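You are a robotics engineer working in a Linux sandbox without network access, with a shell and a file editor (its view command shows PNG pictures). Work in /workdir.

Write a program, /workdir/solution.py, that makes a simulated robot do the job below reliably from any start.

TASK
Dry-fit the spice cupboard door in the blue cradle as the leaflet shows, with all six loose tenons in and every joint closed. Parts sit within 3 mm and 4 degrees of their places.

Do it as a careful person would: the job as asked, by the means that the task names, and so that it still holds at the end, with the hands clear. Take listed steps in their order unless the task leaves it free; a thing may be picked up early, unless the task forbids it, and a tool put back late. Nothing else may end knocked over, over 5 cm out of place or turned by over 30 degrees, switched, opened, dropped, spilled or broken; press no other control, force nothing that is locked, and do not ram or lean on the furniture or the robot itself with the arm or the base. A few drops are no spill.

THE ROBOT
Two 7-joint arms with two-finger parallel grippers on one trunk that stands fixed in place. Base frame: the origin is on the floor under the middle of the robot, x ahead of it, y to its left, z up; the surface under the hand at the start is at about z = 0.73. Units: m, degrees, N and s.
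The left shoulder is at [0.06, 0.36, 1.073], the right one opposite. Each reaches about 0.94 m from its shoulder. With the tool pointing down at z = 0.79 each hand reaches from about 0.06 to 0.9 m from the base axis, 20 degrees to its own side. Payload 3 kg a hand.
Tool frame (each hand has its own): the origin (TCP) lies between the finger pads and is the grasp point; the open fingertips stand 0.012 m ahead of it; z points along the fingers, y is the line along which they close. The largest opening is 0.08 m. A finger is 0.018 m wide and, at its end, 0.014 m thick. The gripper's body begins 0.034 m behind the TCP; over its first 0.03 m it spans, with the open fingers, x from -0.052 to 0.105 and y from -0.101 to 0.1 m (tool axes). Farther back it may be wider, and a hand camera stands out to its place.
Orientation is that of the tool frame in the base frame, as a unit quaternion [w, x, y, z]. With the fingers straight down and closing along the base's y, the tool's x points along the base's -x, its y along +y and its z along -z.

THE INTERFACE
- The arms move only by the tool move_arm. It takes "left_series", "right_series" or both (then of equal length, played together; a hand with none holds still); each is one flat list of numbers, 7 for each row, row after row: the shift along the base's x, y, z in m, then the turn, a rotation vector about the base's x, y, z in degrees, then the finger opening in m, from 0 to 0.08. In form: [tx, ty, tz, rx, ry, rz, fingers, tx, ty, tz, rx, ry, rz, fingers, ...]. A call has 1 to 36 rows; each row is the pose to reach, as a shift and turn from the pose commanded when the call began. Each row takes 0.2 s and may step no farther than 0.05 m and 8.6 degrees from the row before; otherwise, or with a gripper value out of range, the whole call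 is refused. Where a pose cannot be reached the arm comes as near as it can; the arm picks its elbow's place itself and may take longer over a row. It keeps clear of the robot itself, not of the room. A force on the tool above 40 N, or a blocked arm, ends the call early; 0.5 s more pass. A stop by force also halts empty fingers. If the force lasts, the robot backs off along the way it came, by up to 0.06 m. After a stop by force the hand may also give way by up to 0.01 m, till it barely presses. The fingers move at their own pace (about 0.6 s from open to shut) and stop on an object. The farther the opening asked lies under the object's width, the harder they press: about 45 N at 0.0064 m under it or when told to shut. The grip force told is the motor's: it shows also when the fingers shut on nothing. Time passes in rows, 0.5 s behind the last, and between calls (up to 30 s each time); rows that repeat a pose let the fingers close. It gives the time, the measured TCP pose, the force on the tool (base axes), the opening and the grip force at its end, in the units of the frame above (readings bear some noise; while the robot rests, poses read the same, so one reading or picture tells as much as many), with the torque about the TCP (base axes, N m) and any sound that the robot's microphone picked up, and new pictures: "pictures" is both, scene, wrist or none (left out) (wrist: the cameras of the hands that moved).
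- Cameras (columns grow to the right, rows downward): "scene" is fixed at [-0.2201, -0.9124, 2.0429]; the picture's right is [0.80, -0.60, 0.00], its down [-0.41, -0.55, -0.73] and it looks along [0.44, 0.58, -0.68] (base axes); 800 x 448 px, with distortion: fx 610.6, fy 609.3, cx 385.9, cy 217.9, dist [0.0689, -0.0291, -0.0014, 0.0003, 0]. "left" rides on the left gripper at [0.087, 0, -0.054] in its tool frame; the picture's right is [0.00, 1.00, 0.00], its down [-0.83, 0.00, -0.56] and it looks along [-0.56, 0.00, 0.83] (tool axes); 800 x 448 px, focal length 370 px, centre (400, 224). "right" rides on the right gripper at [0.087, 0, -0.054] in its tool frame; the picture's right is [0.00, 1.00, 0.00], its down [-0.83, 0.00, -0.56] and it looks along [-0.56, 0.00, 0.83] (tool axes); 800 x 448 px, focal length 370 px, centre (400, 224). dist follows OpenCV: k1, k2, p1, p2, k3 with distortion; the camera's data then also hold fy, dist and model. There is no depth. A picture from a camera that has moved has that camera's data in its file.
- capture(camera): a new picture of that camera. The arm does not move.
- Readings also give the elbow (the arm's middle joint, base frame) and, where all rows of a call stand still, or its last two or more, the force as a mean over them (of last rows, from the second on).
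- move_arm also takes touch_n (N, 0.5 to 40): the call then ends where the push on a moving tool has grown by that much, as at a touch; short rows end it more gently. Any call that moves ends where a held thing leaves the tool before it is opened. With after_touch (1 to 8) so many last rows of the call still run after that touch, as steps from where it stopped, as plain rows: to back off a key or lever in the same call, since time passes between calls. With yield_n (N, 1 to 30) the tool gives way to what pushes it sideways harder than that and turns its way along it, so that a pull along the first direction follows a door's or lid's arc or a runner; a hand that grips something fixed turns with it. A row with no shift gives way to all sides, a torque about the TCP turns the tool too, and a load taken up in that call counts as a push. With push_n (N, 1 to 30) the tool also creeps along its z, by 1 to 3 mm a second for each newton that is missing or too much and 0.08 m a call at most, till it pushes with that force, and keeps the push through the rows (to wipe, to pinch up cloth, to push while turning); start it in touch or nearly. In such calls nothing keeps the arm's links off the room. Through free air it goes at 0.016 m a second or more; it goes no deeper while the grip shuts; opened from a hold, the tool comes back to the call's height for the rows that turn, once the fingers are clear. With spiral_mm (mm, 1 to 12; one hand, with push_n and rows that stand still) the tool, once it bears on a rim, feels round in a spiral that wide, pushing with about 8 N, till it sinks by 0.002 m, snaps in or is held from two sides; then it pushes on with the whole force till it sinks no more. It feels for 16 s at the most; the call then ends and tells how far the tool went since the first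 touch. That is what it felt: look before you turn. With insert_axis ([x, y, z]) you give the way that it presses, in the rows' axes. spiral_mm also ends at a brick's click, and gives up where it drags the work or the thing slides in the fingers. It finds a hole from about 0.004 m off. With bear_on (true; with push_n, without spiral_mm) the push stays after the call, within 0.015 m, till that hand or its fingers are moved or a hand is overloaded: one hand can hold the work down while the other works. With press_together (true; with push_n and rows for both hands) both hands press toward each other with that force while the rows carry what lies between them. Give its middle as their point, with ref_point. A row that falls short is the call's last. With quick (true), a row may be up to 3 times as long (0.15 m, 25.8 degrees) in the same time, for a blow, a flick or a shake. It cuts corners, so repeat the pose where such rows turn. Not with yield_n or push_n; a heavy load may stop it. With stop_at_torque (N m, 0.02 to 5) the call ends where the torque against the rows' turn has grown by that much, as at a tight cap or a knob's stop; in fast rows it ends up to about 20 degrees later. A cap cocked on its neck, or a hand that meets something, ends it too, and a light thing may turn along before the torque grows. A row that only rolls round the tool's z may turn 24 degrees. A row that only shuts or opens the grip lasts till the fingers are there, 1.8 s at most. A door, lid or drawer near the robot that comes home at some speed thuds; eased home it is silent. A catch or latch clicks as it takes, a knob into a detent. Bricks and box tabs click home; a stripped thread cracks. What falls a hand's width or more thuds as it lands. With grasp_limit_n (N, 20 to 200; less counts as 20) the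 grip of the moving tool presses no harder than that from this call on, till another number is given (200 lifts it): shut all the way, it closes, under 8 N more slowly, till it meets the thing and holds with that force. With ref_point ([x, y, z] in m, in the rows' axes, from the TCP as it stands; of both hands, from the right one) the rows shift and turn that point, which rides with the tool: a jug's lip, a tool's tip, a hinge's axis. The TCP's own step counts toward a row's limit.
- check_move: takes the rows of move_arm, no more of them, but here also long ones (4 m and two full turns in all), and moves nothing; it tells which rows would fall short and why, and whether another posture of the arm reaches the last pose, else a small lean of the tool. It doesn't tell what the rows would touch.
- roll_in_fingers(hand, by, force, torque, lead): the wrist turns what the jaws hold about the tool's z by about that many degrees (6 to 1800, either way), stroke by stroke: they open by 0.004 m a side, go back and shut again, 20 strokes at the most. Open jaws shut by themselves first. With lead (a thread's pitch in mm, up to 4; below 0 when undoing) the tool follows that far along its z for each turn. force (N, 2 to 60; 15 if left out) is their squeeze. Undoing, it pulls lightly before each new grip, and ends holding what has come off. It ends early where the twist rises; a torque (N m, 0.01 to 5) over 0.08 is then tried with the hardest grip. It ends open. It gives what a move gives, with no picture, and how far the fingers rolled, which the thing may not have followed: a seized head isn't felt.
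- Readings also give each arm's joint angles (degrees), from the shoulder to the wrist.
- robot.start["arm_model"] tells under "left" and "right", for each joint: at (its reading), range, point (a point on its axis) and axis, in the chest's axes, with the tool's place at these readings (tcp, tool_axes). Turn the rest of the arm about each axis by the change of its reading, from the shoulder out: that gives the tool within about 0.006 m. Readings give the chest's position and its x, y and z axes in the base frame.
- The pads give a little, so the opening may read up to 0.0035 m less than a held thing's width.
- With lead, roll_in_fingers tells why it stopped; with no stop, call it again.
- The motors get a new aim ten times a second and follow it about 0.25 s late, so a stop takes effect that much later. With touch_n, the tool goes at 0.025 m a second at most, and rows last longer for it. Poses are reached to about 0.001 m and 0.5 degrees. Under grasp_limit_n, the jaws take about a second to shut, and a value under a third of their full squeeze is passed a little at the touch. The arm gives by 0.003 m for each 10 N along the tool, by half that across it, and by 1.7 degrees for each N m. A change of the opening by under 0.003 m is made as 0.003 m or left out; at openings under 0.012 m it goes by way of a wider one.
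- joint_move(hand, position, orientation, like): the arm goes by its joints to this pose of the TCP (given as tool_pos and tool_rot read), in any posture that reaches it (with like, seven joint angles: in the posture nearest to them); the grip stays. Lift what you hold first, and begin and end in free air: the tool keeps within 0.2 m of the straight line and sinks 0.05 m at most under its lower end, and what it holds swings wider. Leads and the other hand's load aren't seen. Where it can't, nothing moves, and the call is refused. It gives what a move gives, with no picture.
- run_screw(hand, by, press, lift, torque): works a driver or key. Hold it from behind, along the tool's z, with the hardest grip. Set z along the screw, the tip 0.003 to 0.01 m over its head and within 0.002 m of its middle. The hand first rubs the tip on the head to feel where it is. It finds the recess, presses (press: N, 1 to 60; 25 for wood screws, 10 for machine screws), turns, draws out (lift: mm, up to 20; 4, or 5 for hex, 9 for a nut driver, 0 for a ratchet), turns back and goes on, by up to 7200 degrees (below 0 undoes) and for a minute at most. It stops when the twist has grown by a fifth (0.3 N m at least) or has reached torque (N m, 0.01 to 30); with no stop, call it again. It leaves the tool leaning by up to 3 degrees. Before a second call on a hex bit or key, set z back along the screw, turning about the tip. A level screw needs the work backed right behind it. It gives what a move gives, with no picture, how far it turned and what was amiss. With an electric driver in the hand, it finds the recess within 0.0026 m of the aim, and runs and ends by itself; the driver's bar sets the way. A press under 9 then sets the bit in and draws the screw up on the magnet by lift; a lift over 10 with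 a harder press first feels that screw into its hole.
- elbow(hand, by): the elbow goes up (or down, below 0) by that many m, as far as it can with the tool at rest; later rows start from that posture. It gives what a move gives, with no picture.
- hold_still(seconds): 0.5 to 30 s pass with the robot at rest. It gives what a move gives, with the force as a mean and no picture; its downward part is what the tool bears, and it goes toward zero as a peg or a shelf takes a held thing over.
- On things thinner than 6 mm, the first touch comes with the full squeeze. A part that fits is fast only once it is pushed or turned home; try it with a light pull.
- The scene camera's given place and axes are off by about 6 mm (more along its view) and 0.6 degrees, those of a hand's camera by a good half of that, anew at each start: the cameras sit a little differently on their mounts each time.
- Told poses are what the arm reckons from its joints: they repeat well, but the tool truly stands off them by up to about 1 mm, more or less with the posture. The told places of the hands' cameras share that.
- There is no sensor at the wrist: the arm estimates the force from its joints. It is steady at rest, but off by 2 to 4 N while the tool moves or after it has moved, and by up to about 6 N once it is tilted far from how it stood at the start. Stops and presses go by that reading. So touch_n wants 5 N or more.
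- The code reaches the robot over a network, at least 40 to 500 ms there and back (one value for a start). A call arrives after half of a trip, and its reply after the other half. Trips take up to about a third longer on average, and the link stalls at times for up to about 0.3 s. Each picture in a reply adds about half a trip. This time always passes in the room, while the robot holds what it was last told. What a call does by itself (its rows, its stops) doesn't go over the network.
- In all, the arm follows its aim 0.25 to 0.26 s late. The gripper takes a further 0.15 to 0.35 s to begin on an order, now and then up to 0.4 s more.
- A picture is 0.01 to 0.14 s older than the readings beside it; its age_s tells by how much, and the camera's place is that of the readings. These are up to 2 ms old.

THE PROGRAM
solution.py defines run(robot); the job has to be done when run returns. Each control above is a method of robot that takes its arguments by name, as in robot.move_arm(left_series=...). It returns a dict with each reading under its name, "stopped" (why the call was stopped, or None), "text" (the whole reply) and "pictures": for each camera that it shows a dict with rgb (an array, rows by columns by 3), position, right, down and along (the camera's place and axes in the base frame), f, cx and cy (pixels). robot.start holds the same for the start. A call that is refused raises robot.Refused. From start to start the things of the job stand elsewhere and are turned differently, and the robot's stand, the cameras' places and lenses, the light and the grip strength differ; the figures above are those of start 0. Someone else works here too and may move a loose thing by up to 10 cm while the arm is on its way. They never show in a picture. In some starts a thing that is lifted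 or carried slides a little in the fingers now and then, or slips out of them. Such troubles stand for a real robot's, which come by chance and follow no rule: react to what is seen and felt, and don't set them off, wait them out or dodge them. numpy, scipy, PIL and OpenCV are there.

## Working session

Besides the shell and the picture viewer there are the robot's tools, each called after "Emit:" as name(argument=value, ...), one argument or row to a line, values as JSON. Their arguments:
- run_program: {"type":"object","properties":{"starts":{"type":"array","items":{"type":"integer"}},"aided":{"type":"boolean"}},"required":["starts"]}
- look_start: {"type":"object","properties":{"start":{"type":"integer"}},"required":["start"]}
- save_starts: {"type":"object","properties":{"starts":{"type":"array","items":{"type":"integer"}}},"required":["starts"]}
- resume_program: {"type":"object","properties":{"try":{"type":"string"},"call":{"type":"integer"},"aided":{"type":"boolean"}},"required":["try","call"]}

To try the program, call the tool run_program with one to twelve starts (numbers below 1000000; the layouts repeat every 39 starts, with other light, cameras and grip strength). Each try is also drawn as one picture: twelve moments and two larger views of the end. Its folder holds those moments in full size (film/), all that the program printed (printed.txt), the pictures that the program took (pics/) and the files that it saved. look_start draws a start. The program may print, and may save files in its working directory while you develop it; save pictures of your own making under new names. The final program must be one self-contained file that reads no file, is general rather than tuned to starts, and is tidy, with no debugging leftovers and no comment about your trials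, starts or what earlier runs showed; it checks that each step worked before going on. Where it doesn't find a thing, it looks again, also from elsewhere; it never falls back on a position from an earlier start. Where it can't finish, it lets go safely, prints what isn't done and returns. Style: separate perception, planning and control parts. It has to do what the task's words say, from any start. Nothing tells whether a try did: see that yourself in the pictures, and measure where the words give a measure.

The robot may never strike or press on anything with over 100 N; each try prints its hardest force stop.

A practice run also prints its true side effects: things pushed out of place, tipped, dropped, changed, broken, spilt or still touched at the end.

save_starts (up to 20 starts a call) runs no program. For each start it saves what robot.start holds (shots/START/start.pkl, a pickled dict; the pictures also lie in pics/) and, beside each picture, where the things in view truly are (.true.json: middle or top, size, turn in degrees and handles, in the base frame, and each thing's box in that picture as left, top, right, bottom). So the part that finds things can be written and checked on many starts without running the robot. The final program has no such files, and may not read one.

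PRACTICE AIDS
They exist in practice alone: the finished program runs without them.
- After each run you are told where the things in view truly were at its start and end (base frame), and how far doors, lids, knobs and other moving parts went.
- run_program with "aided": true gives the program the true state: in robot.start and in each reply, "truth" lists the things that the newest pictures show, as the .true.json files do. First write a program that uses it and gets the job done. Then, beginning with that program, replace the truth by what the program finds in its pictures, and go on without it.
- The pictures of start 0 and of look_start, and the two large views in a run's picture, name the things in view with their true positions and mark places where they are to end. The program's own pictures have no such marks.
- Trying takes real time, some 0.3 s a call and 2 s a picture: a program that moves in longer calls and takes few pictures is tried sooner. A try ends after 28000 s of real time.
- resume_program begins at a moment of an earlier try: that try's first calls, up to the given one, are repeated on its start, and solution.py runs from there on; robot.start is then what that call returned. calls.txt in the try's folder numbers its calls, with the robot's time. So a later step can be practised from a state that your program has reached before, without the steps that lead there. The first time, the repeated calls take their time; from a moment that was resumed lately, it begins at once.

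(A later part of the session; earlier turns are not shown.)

```bash
cd /workdir; cat src/d_find.py src/d_scene.py
```

```text
class Window:
    """A level rectangle of the kit frame, cut into square cells; rows run along y."""

    def __init__(self, xs, ys, cell):
        self.cell = cell
        self.xy = np.stack(np.meshgrid(np.arange(*xs, cell), np.arange(*ys, cell)), axis=-1).astype(np.float32)

    def edge_field(self, views, height):
        """The direction of picture edges at that height (as a doubled angle), averaged over the views."""
        points = np.dstack([self.xy, np.full(self.xy.shape[:2], height)])
        total, seen = np.zeros(self.xy.shape, np.float32), np.zeros(self.xy.shape[:2], np.float32)
        for view in views:
            local = view.camera.inv(points)
            pixels = view.pixels(local).astype(np.float32)
            shown = cv2.remap(view.open_area(), pixels, None, cv2.INTER_NEAREST) * (local[..., 2] > 0.03)
            gy, gx = np.gradient(np.log(view.colours(pixels) + 20), axis=(0, 1))
            xx, yy, xy = (gx * gx).sum(-1), (gy * gy).sum(-1), (gx * gy).sum(-1)
            total += np.dstack([xx - yy, 2 * xy]) * (shown / (xx + yy + 0.1 ** 2))[..., None]
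            seen += shown
        return cv2.GaussianBlur(total / np.maximum(seen, 1)[..., None], (0, 0), 0.8)


def level_outline(shape, pose, cell):
    """Points and direction angles along a shape's upper, level edges, grouped by height."""
    levels = {}
    for (a, b, *normals), radius in zip(shape.edges, shape.radii):
        a, b, normals = pose(a), pose(b), np.array(normals) @ pose.R.T
        if abs(a[2] - b[2]) < 0.1 * MM and normals[:, 2].max() > 0.99:
            count = int(np.ceil(np.linalg.norm(b - a) / cell))
            points = a + np.outer((np.arange(count) + 0.5) / count, b - a) + 0.7 * radius * normals.sum(0)
            angle = np.arctan2(b[1] - a[1], b[0] - a[0])
            levels.setdefault(round(points[0, 2], 3), []).extend((x, y, angle) for x, y, _ in points)
    return {height: np.array(rows) for height, rows in levels.items()}


def scan(views, shape, rest, window, yaws, count):
    """The likeliest places in a window for a shape that has the height and attitude of `rest`.

    Returns up to `count` pairs of a score (0 to 1) and a pose, best first.
    """
    levels = level_outline(shape, rest, window.cell)
    fields = {height: cv2.split(window.edge_field(views, height)) for height in levels}
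    best, best_yaw = np.zeros((2, *window.xy.shape[:2]), np.float32)
    for yaw in yaws:
        score = 0
        for height, outline in levels.items():
            cells = np.rint(outline[:, :2] @ turn(Z, yaw)[:2, :2].T / window.cell).astype(int)
            half, doubled = np.abs(cells).max(0), 2 * (outline[:, 2] + yaw * DEG)
            for field, weights in zip(fields[height], (-np.cos(doubled), -np.sin(doubled))):
                kernel = np.zeros(2 * half[::-1] + 1, np.float32)
                np.add.at(kernel, tuple((cells + half).T[::-1]), weights)
                score = score + cv2.filter2D(field, -1, kernel, borderType=cv2.BORDER_CONSTANT)
        best_yaw[score > best] = yaw
        best = np.maximum(best, score)
    best /= sum(map(len, levels.values()))
    peaks = []
    while len(peaks) < count and best.max() > 0.08:
        row, column = np.unravel_index(best.argmax(), best.shape)
        peaks.append((best[row, column], upright(*window.xy[row, column], 0, best_yaw[row, column]) @ rest))
        cv2.circle(best, (int(column), int(row)), int(12 * MM / window.cell), 0, -1)
    return peaks


def find_kit(views):
    """Where the kit is in the base frame, or None, from views that aren't calibrated yet."""
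    window = Window((0.1, 1.15), (-0.8, 0.8), 4 * MM)
    peaks = scan(views, SHAPES["kit"], Pose(), window, np.arange(-30, 31, 1.5), 1)
    return views[0].calibration.kit @ peaks[0][1] if peaks and peaks[0][0] > 0.15 else None


def find_leaflet(views):
    """The pose of the leaflet's foot, or None."""
    foot = Shape()
    foot.line((0, -210), (0, 210), 0.01)
    window = Window((0.141, 0.22), (-0.16, 0.44), 2 * MM)
    peaks = scan(views, foot, Pose((0, 0, -4 * MM)), window, np.arange(-9, 9.1, 0.5), 1)
    return peaks[0][1].shifted(-5 * MM * Z) if peaks and peaks[0][0] > 0.15 else None


def sharp_edges(image, mask):
    """The pixels, in reading order, and normals of an image's edges; shading and faint grain are left out."""
    slopes = np.array(np.gradient(cv2.GaussianBlur(np.sqrt(image + 20), (0, 0), 0.8), axis=(1, 0)))
    slopes = np.take_along_axis(slopes, (slopes ** 2).sum(0).argmax(-1)[None, ..., None], -1)[..., 0]
    steepness = np.hypot(*slopes)
    crest = steepness - cv2.morphologyEx(steepness, cv2.MORPH_OPEN, np.ones((7, 7)))
    scaled = slopes * crest / (steepness + 1e-6) * 1000
    rows, columns = np.nonzero(cv2.Canny(*scaled.astype(np.int16), 90, 180, L2gradient=True) * mask)
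    return np.c_[columns, rows], unit(slopes[:, rows, columns].T)


class EdgeMap:
    """The edges in a view that the `known` bodies don't account for, laid out for quick lookup.

    What lies in front of a `busy` body, one with print on it, is left out.
    """

    DIRECTIONS = 8

    def __init__(self, view, known, busy):
        self.view, self.camera = view, view.camera
        depth = self.depth_image(known)
        usable = view.open_area() * (self.depth_image([busy]) >= depth)
        self.depth = np.float16(cv2.dilate(depth, np.ones((9, 9))) * usable)
        pixels, normals = sharp_edges(view.image, usable)

        expected = Samples(view, known)
        _, near = cKDTree(expected.pixels).query(pixels, 4, distance_upper_bound=PITCH)
        theirs = np.r_[expected.normals, [(0, 0)]][near]
        across = ((np.r_[expected.pixels, [(0, 0)]][near] - pixels[:, None]) * theirs).sum(-1)
        new = ~((np.abs((theirs * normals[:, None]).sum(-1)) > 0.8) & (np.abs(across) < 2.2)).any(1)
        self.pixels, self.normals = pixels[new], normals[new]

        angles = np.arange(self.DIRECTIONS) * np.pi / self.DIRECTIONS
        self.directed = np.array([self.distance_image(np.abs(self.normals @ normal) > 0.95)
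                                  for normal in zip(np.cos(angles), np.sin(angles))])
        self.distance = self.directed.min(0)

    def depth_image(self, bodies):
        """The depth at which each pixel meets one of these bodies, up to a metre."""
        view = self.view
        rays = self.rays(np.mgrid[2:view.width:4, 2:view.height:4].T)
        depth = np.min([free_share(rays.reshape(-1, 3), view.to_camera(body), body.shape.boxes) for body in bodies], 0)
        return np.float32(depth).reshape(rays.shape[:2]).repeat(4, axis=0).repeat(4, axis=1)

    def distance_image(self, chosen):
        """Each pixel's distance from the chosen edge pixels, in quarter pixels."""
        mask = np.ones(self.depth.shape, np.uint8)
        mask[tuple(self.pixels[chosen].T[::-1])] = 0
        return np.uint8(np.minimum(4 * cv2.distanceTransform(mask, cv2.DIST_L2, 5), 255))

    def rays(self, pixels):
        """Camera-frame points at unit depth."""
        level = (pixels - self.view.centre) / self.view.focal
        return np.concatenate([level, np.ones_like(level[..., :1])], axis=-1)

    def cells(self, points):
        """Rows and columns of camera-frame points, and which of the points are in sight."""
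        pixels = np.clip(self.view.pixels(points) + 0.5, 0, (self.view.width - 1, self.view.height - 1)).astype(np.int32)
        cells = pixels[..., 1], pixels[..., 0]
        return cells, (points[..., 2] > 0.03) & (points[..., 2] < self.depth[cells] + 3 * MM)

    def support(self, points):
        """For kit points: how nearly they fall on an edge (0 to 1), and whether they are in sight at all."""
        cells, shown = self.cells(self.camera.inv(points))
        return np.array([shown * np.exp(-0.02 * np.float32(self.distance[cells]) ** 2), shown])

    def planes(self, points):
        """For kit points, the normals of the planes through the camera and the nearest edge."""
        local = self.camera.inv(points)
        _, nearest = cKDTree(self.pixels).query(self.view.pixels(local), distance_upper_bound=5)
        normals = np.r_[self.normals, [(0, 0)]][nearest]
        return unit(np.c_[normals, -(normals * local[:, :2]).sum(1) / local[:, 2]]) @ self.camera.R.T

    def score(self, frame, places, axes, blur):
        """How well a Wireframe matches at each of many poses, allowing its edges to be `blur` off."""
        places, axes = np.float32(self.camera.inv(places)), np.float32(self.camera.R.T @ axes)
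        points = places[:, None] + frame.points @ axes.swapaxes(1, 2)
        cells, shown = self.cells(points)
        eyes = -(places[:, None] @ axes)[:, 0]
        shown &= (np.c_[eyes, -eyes] > frame.halves) @ frame.faces
        planes = np.cross(points, frame.along @ axes.swapaxes(1, 2))
        direction = np.rint(np.arctan2(planes[..., 1], planes[..., 0]) * self.DIRECTIONS / np.pi).astype(int)
        reach = 4 * (1 + blur * self.view.focal / np.maximum(points[..., 2], 0.03))
        match = np.maximum(1 - self.directed[(direction % self.DIRECTIONS, *cells)] / reach, 0)
        return (shown * (match - 0.2)) @ frame.weights


class Wireframe:
    """A few points on the edges of a part's outer box, each with its edge's direction and its two faces."""

    def __init__(self, kind):
        half, rows = SIZES[kind] / 2 - 0.3 * SHAPES[kind].radii.max(), []
        for axis, *signs in itertools.product(range(3), (-1, 1), (-1, 1)):
            along, *across = np.roll(np.eye(3), -axis, axis=0)
            faces = np.array(signs)[:, None] * across
            count = int(np.sqrt(half[axis] / (3 * MM)) + 0.5)
            rows += [((faces.sum(0) + along * s) * half, along, np.c_[faces, -faces].max(0) > 0, np.sqrt(half[axis]))
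                     for s in (2 * np.arange(count) + 1) / count - 1]
        self.points, self.along, faces, weights = (np.array(column, np.float32) for column in zip(*rows))
        self.halves, self.faces, self.weights = np.r_[half, half], faces.T > 0, weights / weights.sum()


def edges_in_space(maps, earlier, region):
    """Points in a region (two corners) at which new edges of several views meet, and their directions.

    What the `earlier` maps show as well isn't new.
    """
    heights, found = np.arange(*region[:, 2], 2 * MM), []
    for own in maps:
        rays = own.rays(own.pixels[::3]) @ own.camera.R.T
        points = own.camera.t + rays[:, None] * ((heights - own.camera.t[2]) / np.minimum(rays[:, 2:], -0.05))[..., None]
        points = points[((region[0] <= points) & (points <= region[1])).all(-1)]
        points = points[sum(edges.support(points)[0] for edges in maps) > 1.8]
        weights, shown = np.stack([edges.support(points) for edges in maps], axis=1)
        planes = np.array([edges.planes(points) for edges in maps])
        spreads, axes = np.linalg.eigh(np.einsum("vn,vni,vnj->nij", weights, planes, planes))
        merit = (weights.sum(0) - 25 * spreads[:, 0]) / (shown.sum(0) + 2) * (spreads[:, 1] > 0.05)
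        old, shown = sum((edges.support(points) for edges in earlier), np.zeros((2, len(points))))
        found.append(np.c_[merit - old / (shown + 0.5), points, axes[..., 0]])
    found = np.concatenate(found)
    found = found[np.argsort(-found[:, 0])]
    _, first = np.unique(np.rint(found[:, 1:4] / (4 * MM)), axis=0, return_index=True)
    found = found[np.sort(first)][:600]
    return np.split(found[found[:, 0] > 0.15, 1:], 2, axis=1)


def likely_poses(kind, maps, earlier, region):
    """The poses, in any attitude, at which a part's box best explains new edges; with their scores, best first.

    Boxes are hung on edges found in space at random, and the best of them climb by small random steps.
    """
    points, directions = edges_in_space(maps, earlier, region)
    if len(points) == 0:
        return []
    frame, dice = Wireframe(kind), np.random.default_rng(len(points))

    def score(places, axes, blur):
        lowest = places[:, 2] - np.abs(axes[:, 2]) @ frame.halves[:3]
        on_board = (np.abs(places[:, :2] / MM - np.mean([BOARD_X, BOARD_Y], 1)) < np.ptp([BOARD_X, BOARD_Y], 1) / 2 - 30).all(1)
        sunk = np.maximum(np.where(on_board, 0, -BOARD_THICKNESS * MM) - lowest, 0)
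        scores = [sum(edges.score(frame, places[i:i + 2000], axes[i:i + 2000], blur) for edges in maps)
                  for i in range(0, len(places), 2000)]
        return np.concatenate(scores) - 0.1 * (sunk / blur) ** 2

    anchor, mark = dice.integers(len(points), size=30000), dice.integers(len(frame.points), size=30000)
    first = directions[anchor]
    second = unit(np.cross(first, dice.normal(size=first.shape)))
    own = np.stack([np.roll(frame.along[mark], k, axis=1) for k in range(3)], axis=1)
    axes = np.stack([first, second, np.cross(first, second)], axis=2) @ own
    places = points[anchor] - np.einsum("nij,nj->ni", axes, frame.points[mark])

    levers = np.linalg.norm(frame.halves[:3] * (1 - np.eye(3)), axis=1)
    for count, blur in ((200, 5 * MM), (70, 3.5 * MM), (24, 2 * MM)):
        best = np.argsort(-score(places, axes, blur))[:count]
        places, axes = places[best], axes[best]
        for _ in range(6):
            steps = dice.standard_t(2, (count, 24, 6)) * dice.integers(2, size=(count, 24, 6)) * blur / 2
            steps[:, 0] = 0
            turns = rotation((steps[..., 3:] / levers).reshape(-1, 3))
            pivots = frame.points[dice.integers(len(frame.points), size=len(turns))]
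            shifts = steps[..., :3].reshape(-1, 3) + pivots - np.einsum("nij,nj->ni", turns, pivots)
            places, axes = np.repeat(places, 24, axis=0), np.repeat(axes, 24, axis=0)
            places, axes = places + np.einsum("nij,nj->ni", axes, shifts), axes @ turns
            scores = score(places, axes, blur).reshape(count, 24)
            best = scores.argmax(1) + 24 * np.arange(count)
            places, axes = places[best], axes[best]
    poses = []
    for i in np.argsort(-scores.max(1)):
        pose = Pose(places[i], axes[i])
        if all(mismatch(pose, other, kind, HALF_TURNS) > 6 * MM for _, other in poses):
            poses.append((scores[i].max(), pose))
    return poses


def mismatch(pose, other, kind, symmetries):
    """How far the corners of a part lie apart between two poses, but for these symmetries."""
    corners = np.array(list(itertools.product(*bounds(kind)[0].T)))
    return min(np.linalg.norm((pose @ half_turn)(corners) - other(corners), axis=1).max() for half_turn in symmetries)


def standing_places(kind, views, region, count):
    """The likeliest poses of a part that stands on the board, on the table or in its rack."""
    length = SIZES[kind][0]
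    window = Window(*region.T[:2], 1 * MM if length < 0.1 else 2 * MM)
    yaws = np.arange(0, 180, 4 * window.cell / length / DEG)
    peaks = []
    for floor in (0, -BOARD_THICKNESS) + (RACK_FLOOR,) * (kind not in RAILS):
        for score, pose in scan(views, SHAPES[kind], standing(kind, 0, 0, floor, 0), window, yaws, count):
            inset = min(np.ptp(span) / 2 - abs(at / MM - np.mean(span)) for at, span in zip(pose.t, (BOARD_X, BOARD_Y)))
            if inset < 0 if floor < 0 else inset > -10:
                peaks.append((score, pose))
    return [pose for _, pose in sorted(peaks, key=lambda peak: -peak[0])[:count]]


STANDING = spread((2, 2, 0.2), (0.1, 0.05, 2))
RACKED = {"tenon": spread((0.4, 0.4, 0.1), (0.7, 0.5, 1)), "panel": spread((1, 1.5, 0.1), (1.5, 0.2, 0.5))}
SEATED = {"bottom stile": spread((1, 0.5, 0.1), (0.3, 0.02, 0.2)), "top stile": spread((1, 0.7, 0.5), (0.5, 0.2, 0.3)),
          "tenon": spread((0.4, 0.3, 0.3), (1, 1, 1)), "panel": spread((1.5, 0.6, 0.2), (0.3, 0.1, 0.4)),
          **dict.fromkeys(RAILS, spread((0.6, 0.5, 0.2), (0.3, 0.2, 1.2)))}


class Scene:
    """The kit and its parts, as last seen."""

    def __init__(self):
        self.kit = Body("kit", Pose())
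        self.parts = [Body("tenon", standing("tenon", x, y, RACK_FLOOR), RACKED["tenon"]) for x, y in TENON_POCKETS]
        self.parts += [Body("panel", standing("panel", x, y, RACK_FLOOR), RACKED["panel"]) for x, y in PANEL_SLOTS]
        self.parts += [Body(kind, standing(kind, x, 0, RACK_FLOOR), STANDING)
                       for kind, x in zip(("bottom stile", "top stile"), STILE_NOTCHES)]
        self.missing = ["end rail", "end rail", "twin rail"]
        self.leaflet = upright(BOARD_X[1] * MM + 0.012, 0.13, -BOARD_THICKNESS * MM)

    def observe(self, view):
        """Fit the whole scene to a view; returns the evidence for each body.

        A panel in the camera's own hand shows only its narrow edge, which tells too little.
        """
        edge_on = [part for part in self.parts if part.kind == "panel" and view.carries(part)]
        for part in self.parts:
            if part.holder and part not in edge_on:
                follow_slide(view, part)
        loose = {part: part.doubt for part in self.parts if part not in edge_on}
        return fit_view(view, [self.kit, *loose], loose, edge_on)

    def calibrate(self, views):
        """Settle one arm's calibration on its survey views; returns the evidence for the kit."""
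        both = [self.kit, Body("fingertips", Pose(), holder=views[0])]
        for bodies, blur in (([self.kit], 6), (both, 6), (both, 2.5)):
            views[0].calibration.doubt()
            evidence = Evidence()
            for view in views:
                view.arm_error, view.doubt = Pose(), ARM_ERROR
                evidence += fit_view(view, bodies, {}, self.parts, calibrate=True, blur=blur)[self.kit]
        for view in views:
            self.locate(view)
        return evidence

    def locate(self, view):
        """Work out from the kit alone where a view was taken."""
        view.arm_error, view.doubt = Pose(), ARM_ERROR
        return fit_view(view, [self.kit], {}, self.parts)[self.kit]

    def weigh(self, part, views):
        """Fit one part alone to the views that show most of it; returns the evidence for it."""
        others = [self.kit] + [other for other in self.parts if other is not part and not other.holder]
        shown = sorted(views, key=lambda view: len(Samples(view, [part], others).local))[-4:]
        for view in shown:
            fit_view(view, [part], {part: part.play}, others, steady=True)
        return sum((fit_view(view, [part], {part: part.play * 0.25}, others, steady=True, blur=1.5)[part]
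                    for view in shown), Evidence())

    def lose(self, part):
        self.parts.remove(part)
        self.missing.append(part.kind)

    def search(self, views, around=None):
        """Look in the views for the missing parts, everywhere or near a point."""
        xs, ys = (-0.38, 0.2), (-0.56, 0.56)
        if around is not None:
            xs, ys = np.add.outer(around[:2], (-0.3, 0.3))
        for family in (RAILS, ("bottom stile",), ("top stile",)):
            wanted = [kind for kind in self.missing if kind in family]
            if not wanted:
                continue
            found = [self.reading(family[-1], pose, views)
                     for pose in standing_places(family[-1], views, xs, ys, len(wanted) + 2)]
            for evidence, part in sorted(filter(None, found), key=lambda pair: -pair[0].weight):
                apart = all(np.linalg.norm((part.pose.t - other.pose.t)[:2]) > 0.018
                            for other in self.parts if not other.holder)
                if apart and part.kind in self.missing:
                    self.missing.remove(part.kind)
                    self.parts.append(part)

    def reading(self, kind, pose, views):
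        """The evidence for a part of that family at a pose and its body; None if it isn't there."""
        part = Body(kind, pose, STANDING)
        evidence = self.weigh(part, views)
        if kind in RAILS and evidence.share > 0.4:
            part = identified(part, views)
            evidence = self.weigh(part, views) if part else Evidence()
        return (evidence, part) if evidence.confirms else None


def standing_places(kind, views, xs, ys, count):
    """The likeliest poses of a part that stands on the board, on the table or in its rack."""
    length = SIZES[kind][0]
    window = Window(xs, ys, 1 * MM if length < 0.1 else 2 * MM)
    yaws = np.arange(0, 180, 4 * window.cell / length / DEG)
    peaks = []
    for floor in (0, -BOARD_THICKNESS) + (RACK_FLOOR,) * (kind not in RAILS):
        for score, pose in scan(views, SHAPES[kind], standing(kind, 0, 0, floor, 0), window, yaws, count):
            inset = min(np.ptp(span) / 2 - abs(at / MM - np.mean(span)) for at, span in zip(pose.t, (BOARD_X, BOARD_Y)))
            if inset < 0 if floor < 0 else inset > -10:
                peaks.append((score, pose))
    return [pose for _, pose in sorted(peaks, key=lambda peak: -peak[0])[:count]]


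def agreement(view, body, others=()):
    """How much better than by chance a body's edges match a picture as it stands."""
    samples = Samples(view, [body], others)
    if len(samples.local) < 4:
        return 0.0
    samples.search(3)
    misses, trust = samples.match(1.0)
    return (trust * np.exp(-0.5 * (misses / (1.2 * samples.zoom)) ** 2) - 0.5).sum()


def follow_slide(view, part):
    """Roughly find a held part, which may have slid down or swung in the fingers since they took it."""
    down = unit(-part.holder.tool.R[2] * (1, 0, 1))
    trials = {Body(part.kind, Pose(down * slide, turn(Y, swing)) @ part.as_put, part.play, part.holder):
              1.5 * (slide > 0) + 0.7 * abs(swing)
              for slide in np.arange(0, GRIP_DEPTHS[part.kind], MM) for swing in (0, -2, 2, -4, 4, -7, 7, -11, 11)}
    starts = {trial: trial.pose for trial in trials}

    def merit(trial):
        return agreement(view, trial) - trials[trial]

    finalists = dict.fromkeys([next(iter(trials)), *sorted(trials, key=merit)[-5:]])
    for trial in finalists:
        fit_view(view, [trial], {trial: trial.play}, steady=True)
    part.pose, part.doubt = starts[max(finalists, key=merit)], part.play
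```

```bash
cd /workdir; cat src/e_plan.py
```

```text
# =============================================================================
# Planning
# =============================================================================

HANDS = {"left": 1, "right": -1}
HOVER = 0.025
FULLY_OPEN = 0.08
CAMERA_MOUNT, CAMERA_SLANT = np.array([0.087, 0, -0.054]), 34
DOWN = np.diag([-1.0, 1.0, -1.0])


def tool_pose(position, yaw=0.0, pitch=0.0, roll=0.0):
    """A tool pose; with all angles zero the fingers point down and close along y."""
    return Pose(position, turn(Z, yaw) @ turn(Y, pitch) @ turn(X, roll) @ DOWN)


def looking_at(target, distance, azimuth, slant, gaze=CAMERA_SLANT):
    """The tool pose from which the hand camera sees a target, toward `azimuth` and `slant` off the vertical.

    The camera's own axis is `gaze` off the vertical.
    """
    tool = tool_pose((0, 0, 0), azimuth, CAMERA_SLANT - gaze)
    eye = target - distance * (turn(Z, azimuth) @ turn(Y, -slant) @ -Z)
    return tool.shifted(eye - tool(CAMERA_MOUNT))


def parking_pose(hand):
    """Where a hand waits while the other works, in the base frame."""
    return tool_pose((0.34, 0.5 * HANDS[hand], 1.12), -45 * HANDS[hand])


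class Reach:
    """A simple model of how far one arm can stretch and twist, in the base frame."""

    def __init__(self, start, hand):
        model = start["arm_model"][hand]
        points, tcp = np.array(model["point"]), np.array(model["tcp"])
        self.hand, self.side = hand, HANDS[hand]
        self.shoulder = points[0] + start["chest position"]
        self.upper_arm = np.linalg.norm(points[3] - points[0])
        self.forearm = np.linalg.norm(points[4] - points[3])
        self.hand_length = abs((tcp - points[4]) @ model["axis"][6])
        self.wrist_offset = np.linalg.norm(np.cross(tcp - points[4], model["axis"][6]))
        self.twist_middle, self.twist_span = np.mean(model["range"][6]), np.ptp(model["range"][6]) / 2

    def strain(self, positions, axes):
        """A cost for each of several tool poses; infinite for those out of reach."""
        x, z = axes[..., 0], axes[..., 2]
        hub = positions - self.hand_length * z - self.shoulder
        forearm = hub
        for _ in range(2):
            outward = unit(forearm - (forearm * z).sum(-1, keepdims=True) * z)
            wrist = hub - self.wrist_offset * outward
            span, ahead = np.linalg.norm(wrist, axis=-1, keepdims=True), unit(wrist)
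            along = (self.upper_arm ** 2 - self.forearm ** 2 + span ** 2) / (2 * span)
            rise = np.sqrt(np.maximum(self.upper_arm ** 2 - along ** 2, 0))
            forearm = wrist - along * ahead - rise * unit(Z - ahead[..., 2:] * ahead)
        spare = self.upper_arm + self.forearm - span[..., 0]
        twist = self.side * np.arctan2((np.cross(outward, x) * z).sum(-1), -(outward * x).sum(-1)) / DEG
        twist_spare = self.twist_span - np.abs((twist - self.twist_middle + 180) % 360 - 180)
        other = parking_pose("right" if self.hand == "left" else "left").t
        possible = ((spare > 0.014) & (span[..., 0] > 0.24) & (twist_spare > 15)
                    & ((unit(forearm) * z).sum(-1) < np.cos(27 * DEG))
                    & (np.linalg.norm((hub + self.shoulder - other)[..., :2], axis=-1) > 0.28))
        return np.where(possible, np.maximum(0.05 - spare, 0) * 60 + np.maximum(60 - twist_spare, 0) / 30, np.inf)

    def angles(self, pose):
        """Yaw, pitch and roll of a tool pose, the yaw wound as the last joint has it."""
        yaw, pitch, roll = Rotation.from_matrix(pose.R @ DOWN).as_euler("ZYX", degrees=True)
        dx, dy, _ = pose.t - self.hand_length * pose.R[:, 2] - self.shoulder
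        middle = np.arctan2(dy, dx) / DEG + self.side * self.twist_middle
        return np.array([(yaw - middle + 180) % 360 - 180 + middle, pitch, roll])

    def line(self, start, end, fractions):
        """Tool poses at these fractions of the way from one pose to another."""
        a, b = self.angles(start), self.angles(end)
        return [tool_pose(start.t + (end.t - start.t) * s, *(a + (b - a) * s)) for s in fractions]


class Boxes:
    """A set of turned boxes, made from pairs of a pose and the boxes that stand at it."""

    def __init__(self, *groups):
        self.centres = np.concatenate([pose(boxes.mean(1)) for pose, boxes in groups])
        self.axes = np.concatenate([np.tile(pose.R.T, (len(boxes), 1, 1)) for pose, boxes in groups])
        self.halves = np.concatenate([(boxes[:, 1] - boxes[:, 0]) / 2 for _, boxes in groups])

    def clearance(self, other):
        """A lower bound of the distance to another set; negative if the two overlap."""
        mine, theirs = np.broadcast_arrays(self.axes[:, None], other.axes[None])
        crossed = np.cross(mine[:, :, :, None], theirs[:, :, None]).reshape(*mine.shape[:2], 9, 3)
        tests = np.concatenate([mine, theirs, unit(crossed + 1e-9)], axis=2).swapaxes(-1, -2)
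        apart = np.abs((self.centres[:, None] - other.centres)[:, :, None] @ tests)
        extent = self.halves[:, None, None] @ np.abs(mine @ tests) + other.halves[:, None] @ np.abs(theirs @ tests)
        return (apart - extent).max(-1).min()


def hand_boxes(closed, opened):
    """The hand with a margin around it, its fingers anywhere between two openings."""
    hand = Shape().solid((-24, 24), (-106, 106), (-54, -29)).solid((-35, 35), (-106, 106), (-110, -48))
    hand.solid((64, 114), (-18, 18), (-110, -49)).solid((-60, 64), (-22, 22), (-110, -47))
    hand.solid((-55, 55), (-55, 55), (-170, -100)).solid((-110, 110), (-110, 110), (-290, -160))
    inner, outer = closed / MM / 2 + 1, opened / MM / 2
    for side in (-1, 1):
        hand.solid((-10, 10), (side * inner, side * (outer + 17)), (-10, 13))
        hand.solid((-13, 13), (side * inner, side * (outer + 31)), (-34, -8))
    return hand.boxes


TABLE = Shape().solid((-600, 600), (-800, 800), (-50, -BOARD_THICKNESS))
SCREWDRIVERS = Shape().solid((165, 240), (-380, -160), (-10, 225))
LEAFLET, LEAFLET_LEAN = Shape().solid((0, 100), (-290, 290), (0, 305)), Pose(R=turn(Y, 28))
ROAMING = 0.1
"""How far someone may have moved a part that stands free."""


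def obstacles(scene, parts, roaming=0.0):
    widening = np.array([[-1, -1, 0], [1, 1, 0]]) * roaming
    return Boxes(*[(Pose(), shape.boxes) for shape in (TABLE, SCREWDRIVERS, SHAPES["kit"])],
                 (scene.leaflet @ LEAFLET_LEAN, LEAFLET.boxes),
                 *[(part.pose, bounds(part.kind) + widening * (part.play is STANDING)) for part in parts])


class Grasp:
    """A way to hold a standing part near its top: by its faces or, turned by 90, by its edges.

    `pose` is the tool's in the part's frame. With `lean` the hand comes in askew, to
    keep off something beside the part, and tips the part on its edge as the fingers shut.
    """

    def __init__(self, kind, facing, tilt, offset, lean):
        size, by_edges = SIZES[kind], facing % 180 != 0
        fingertip = 12 * np.cos(tilt * DEG) + 9 * abs(np.sin(tilt * DEG))
        self.pose = tool_pose((offset * MM, 0, size[2] / 2 + fingertip * MM - GRIP_DEPTHS[kind]), facing, tilt)
        edge = Pose(size / 2 * (0, -np.sign(lean), -1))
        self.approach = edge @ Pose(R=turn(X, lean)) @ edge.inv @ self.pose
        self.width = size[0] if by_edges else size[1]
        self.release = self.width + 0.012
        self.extras = (0.03,) if lean else (0.022, 0.014, 0.008)
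        self.cost = (tilt / 15) ** 2 + abs(offset) / 15 + 6 * by_edges + abs(lean) / 2
        self.play = spread((0.4, 0.8, 0.5), (1, 0.3, 0.3)) if by_edges else spread((0.8, 0.4, 0.5), (0.3, 1, 0.3))

    def held(self, before):
        """The part's pose in the tool frame once the fingers, in shutting, have centred and squared it."""
        if self.approach.step_to(self.pose).round(6).any():
            return self.pose.inv
        off = before @ self.pose
        return Pose(off.t * (1, 0, 1), rotation(rotvec_of(off.R) * Y)) @ self.pose.inv


def grasps_for(kind):
    offsets = (0, -25, 25) if kind == "panel" else (0, -20, 20, -40, 40) if "stile" in kind else (0,)
    leans = (0, -10, 10) if "stile" in kind else (0,)
    facings = (0, 180, 90, 270) if kind in RAILS else (0, 180)
    grasps = [Grasp(kind, *choice) for choice in itertools.product(facings, range(-30, 31, 10), offsets, leans)]
    return [grasp for grasp in grasps
            if Boxes((grasp.pose, hand_boxes(grasp.width, grasp.width))).clearance(Boxes((Pose(), bounds(kind)))) > 0]


GRASPS = {kind: grasps_for(kind) for kind in SIZES}


def touching(spot, attitude):
    """The tool pose in which the lowest part of the shut fingertips rests on a spot."""
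    corner = np.clip(-attitude[2, 0] / 0.1, -1, 1)
    return Pose(spot - attitude @ (9 * corner, 0, 12) * MM, attitude)


def search_pattern(count):
    """Level offsets that start at none and spread outward evenly."""
    return [turn(Z, 137.5 * rank + 40 * count) @ X * 0.6 * MM * np.sqrt(rank) for rank in range(count)]


class Seat:
    """Where a part belongs.

    `depth` is how far above its place it meets its guides, `force` how hard it may be pressed,
    and `probe` how far past their rim it is aimed to feel whether it goes in.
    """

    def __init__(self, name, kind, pose, depth=0.0, guides=(), force=8.0, probe=0.0065):
        self.name, self.kind, self.pose = name, kind, pose
        self.depth, self.guides, self.force, self.probe = depth, guides, force, probe
        self.part = None

    def guiding_parts(self):
        """The parts that this one goes into, and those that they stand in."""
        return [part for guide in self.guides for part in (guide.part, *guide.guiding_parts())]

    def aim(self):
        """The seat's pose, shifted and turned to suit its guides as they stand."""
        if not self.guides:
            return self.pose
        meant, actual = [], []
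        for guide in self.guides:
            nearest = np.clip(guide.pose.inv(self.pose.t + Z), *bounds(guide.kind)[0])
            meant.append(guide.pose(nearest))
            actual.append(guide.part.pose(nearest))
        meant, shifts = np.array(meant), np.array(actual) - meant
        slope = np.polyfit(meant[:, 1], shifts[:, 0], 1)[0] if len(meant) > 1 else 0
        return Pose(self.pose.t + shifts.mean(0) * (1, 1, 0), turn(Z, -slope / DEG) @ self.pose.R)


def leaflet_steps():
    """The seats of the door, step by step as the leaflet has them."""
    sides = ("left", "middle", "right")
    bottom = Seat("bottom stile", "bottom stile", standing("bottom stile", 0, 0, 12), 0.024)
    lower = [Seat(f"lower {side} tenon", "tenon", standing("tenon", 0, y, 36), 0.021, [bottom], 32)
             for side, y in zip(sides, JOINTS)]
    rails = [Seat(f"{side} rail", kind, standing(kind, 0, y, 57, yaw), 0.019, [bottom], 20)
             for side, y, kind, yaw in zip(sides, JOINTS, ("end rail", "twin rail", "end rail"), (-90, 90, 90))]
    panels = [Seat(f"{side} panel", "panel", standing("panel", 0, y / 2, 49), 0.133, pair)
              for side, y, pair in zip(sides[::2], JOINTS[::2], (rails[:2], rails[1:]))]
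    upper = [Seat(f"upper {side} tenon", "tenon", standing("tenon", 0, y, 161), 0.021, [rail], 32)
             for side, y, rail in zip(sides, JOINTS, rails)]
    top = Seat("top stile", "top stile", standing("top stile", 0, 0, 182), 0.019, upper, 28, 0.011)
    return [[bottom], lower, rails, panels, upper, [top]]


class Transfer:
    """One hand takes one part to one seat; `flip` turns a symmetric part end for end on the way."""

    def __init__(self, part, seat, hand, grasp, flip, opening, cost):
        self.part, self.seat, self.hand, self.grasp = part, seat, hand, grasp
        self.flip, self.opening, self.cost = flip, opening, cost


class Planner:
    """Chooses transfers and ways that are in reach and touch nothing."""

    def __init__(self, scene, reaches, calibrations):
        self.scene, self.reaches, self.calibrations = scene, reaches, calibrations

    def strain(self, hand, poses, rise=0.0):
        """The arm's strain at kit poses, or as far above them, whichever is worse."""
        kit = self.calibrations[hand].kit
        positions, axes = kit([pose.t for pose in poses]), kit.R @ [pose.R for pose in poses]
        return np.maximum(*[self.reaches[hand].strain(positions + Z * lift, axes) for lift in (0, rise)])

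    def direct(self, part, seat, without=()):
        """The cheapest single transfer of a part to a seat, or None."""
        grasps = GRASPS[part.kind]
        flips = [upright(0, 0, 0, yaw) for yaw in ((0,) if part.kind == "end rail" else (0, 180))]
        choices = []
        for hand, flip in itertools.product(HANDS, flips):
            costs = (self.strain(hand, [part.pose @ grasp.approach for grasp in grasps], 0.06)
                     + self.strain(hand, [seat.pose @ flip @ grasp.pose for grasp in grasps], seat.depth + HOVER))
            choices += [(cost + grasp.cost, hand, grasp, flip) for cost, grasp in zip(costs, grasps) if cost < np.inf]
        around = obstacles(self.scene, [other for other in self.scene.parts if other not in (part, *without)])
        for cost, hand, grasp, flip in sorted(choices, key=lambda choice: choice[0]):
            if Boxes((seat.pose @ flip @ grasp.pose, hand_boxes(grasp.width, grasp.release))).clearance(around) < 0:
                continue
            for opening in grasp.width + np.array(grasp.extras):
                if Boxes((part.pose @ grasp.approach, hand_boxes(grasp.width, opening))).clearance(around) > 0:
                    return Transfer(part, seat, hand, grasp, flip, opening, cost)
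        return None

    def free_spots(self, part, near, loose):
        """Places on the board where a part can stand out of the way, nearest first."""
        others = [other for other in self.scene.parts if other is not part]
        around = obstacles(self.scene, others)
        footprint = bounds(part.kind) + np.array([[-20, -20, 1], [20, 20, 0]]) * MM
        work = np.array([other.pose.t[:2] for other in loose if other is not part]
                        + [(0, joint * MM) for joint in JOINTS])
        spots = np.array(list(itertools.product(range(-220, 101, 20), range(-420, 421, 30))))
        for x, y in spots[np.argsort(np.linalg.norm(spots * MM - near[:2], axis=1))]:
            if part.kind != "tenon" and np.linalg.norm(work - (x * MM, y * MM), axis=1).min() < 0.1:
                continue
            for yaw in (90, -90, 0, 180)[::1 if part.kind == "end rail" else 2]:
                pose = standing(part.kind, x, y, 0, yaw)
                if Boxes((pose, footprint)).clearance(around) > 0:
                    yield Seat("a free spot", part.kind, pose)

    def detour(self, part, spots, helps):
        """A transfer of a part to one of the spots after which `helps()` is true, or None."""
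        home = part.pose
        for spot in itertools.islice(spots, 150):
            part.pose = spot.pose
            helpful = helps()
            part.pose = home
            transfer = helpful and self.direct(part, spot)
            if transfer:
                return transfer
        return None

    def next_transfer(self, seats, loose):
        """The next thing to do for these empty seats: fill one, or make that possible."""
        pairs = [(part, seat) for seat in seats for part in loose if part.kind == seat.kind]
        if seats[0].kind in RAILS and pairs:
            first = min((part for part, _ in pairs), key=lambda part: np.abs(part.pose.t[:2] / (1, 2.5)).max())
            rounds = [[pair for pair in pairs if pair[0] is first], pairs]
        else:
            rounds = [[pair for pair in pairs if pair[1] is seats[0]], pairs]
        for pairs in rounds:
            transfers = list(filter(None, (self.direct(*pair) for pair in pairs)))
            if transfers:
                return min(transfers, key=lambda transfer: transfer.cost)
            for part, seat in pairs:
                transfer = self.clear_way(part, seat, loose) or self.bring_nearer(part, seat, seats, loose)
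                if transfer:
                    return transfer
        return None

    def clear_way(self, part, seat, loose):
        """A transfer that takes away a rail which stands in the hand's way, or None."""
        rails = [rail for rail in loose if rail.kind in RAILS and rail is not part]
        for count in (1, 2, 3):
            for blocking in itertools.combinations(rails, count):
                if self.direct(part, seat, blocking):
                    rail, rest = blocking[0], blocking[1:]
                    spots = self.free_spots(rail, rail.pose.t + (-0.15, 0.15, 0), loose)
                    transfer = self.detour(rail, spots, lambda: self.direct(part, seat, rest))
                    if transfer:
                        return transfer
        return None

    def bring_nearer(self, part, seat, seats, loose):
        """A transfer that stands a part where it can be taken anew for its seat, or None."""
        def easy():
            onward = self.direct(part, seat)
            return onward and onward.cost < 5

        if part.kind == "panel":
            spots = [Seat("the other opening", "panel", other.pose, other.depth, other.guides)
                     for other in seats if other is not seat]
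        else:
            spots = self.free_spots(part, np.array([-0.19, (part.pose.t[1] + seat.pose.t[1]) / 2]), loose)
        return self.detour(part, spots, easy)

    def pressing(self, spot):
        """The hand and the tool's attitude with which to press on a spot in the open."""
        attitudes = [tool_pose(spot, yaw, pitch) for yaw in range(0, 360, 45) for pitch in (0, -10, 10, -20, 20)]
        costs = {(hand, i): strain + (180 - pose.lean) / 5 for hand in HANDS
                 for i, (pose, strain) in enumerate(zip(attitudes, self.strain(hand, attitudes, 0.05)))}
        hand, i = min(costs, key=costs.get)
        return hand, attitudes[i].R

    def watching(self, hand, spot, worker):
        """A pose from which a hand sees the door's face at a spot, well away from the `worker` tool there."""
        choices = list(itertools.product((0.36, 0.40, 0.44, 0.48), (35, 45, 55, 65)))
        poses = [looking_at(spot, distance, -HANDS[hand] * azimuth, 64, 60) for distance, azimuth in choices]
        working = Boxes(*[(worker.shifted(Z * drop), hand_boxes(0, 0.04)) for drop in (0, -0.08, -0.16)])
        room = np.array([Boxes((pose, hand_boxes(0, FULLY_OPEN))).clearance(working) for pose in poses])
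        ahead = self.calibrations[hand].kit([pose.t for pose in poses])[:, 0]
        costs = self.strain(hand, poses) + np.array(choices) @ (12, 0.05)
        return poses[np.argmin(costs + 200 * np.maximum(0.08 - room, 0) + 200 * np.maximum(0.33 - ahead, 0))]

    def way(self, hand, start, goal, opening, load=None):
        """Waypoints from one kit pose to another: up, across at the lowest clear height, and down."""
        around = obstacles(self.scene, [part for part in self.scene.parts if not part.holder], ROAMING)
        carried = [(Pose(), hand_boxes(0, opening))]
        if load:
            carried.append((load.pose, bounds(load.kind) - np.array([Z, 0 * Z]) * GRIP_DEPTHS[load.kind] / 3))
        kit = self.calibrations[hand].kit
        height = max(start.t[2], goal.t[2])
        while True:
            ends = [pose.shifted(Z * (height - pose.t[2])) for pose in (start, goal)]
            poses = [kit.inv @ pose for pose in self.reaches[hand].line(kit @ ends[0], kit @ ends[1], np.linspace(0, 1, 25))]
            room = min(Boxes(*[(pose @ place, boxes) for place, boxes in carried]).clearance(around) for pose in poses)
            if room > 0.018 or height > 0.42:
                return [*ends, goal]
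            height += 0.015
```

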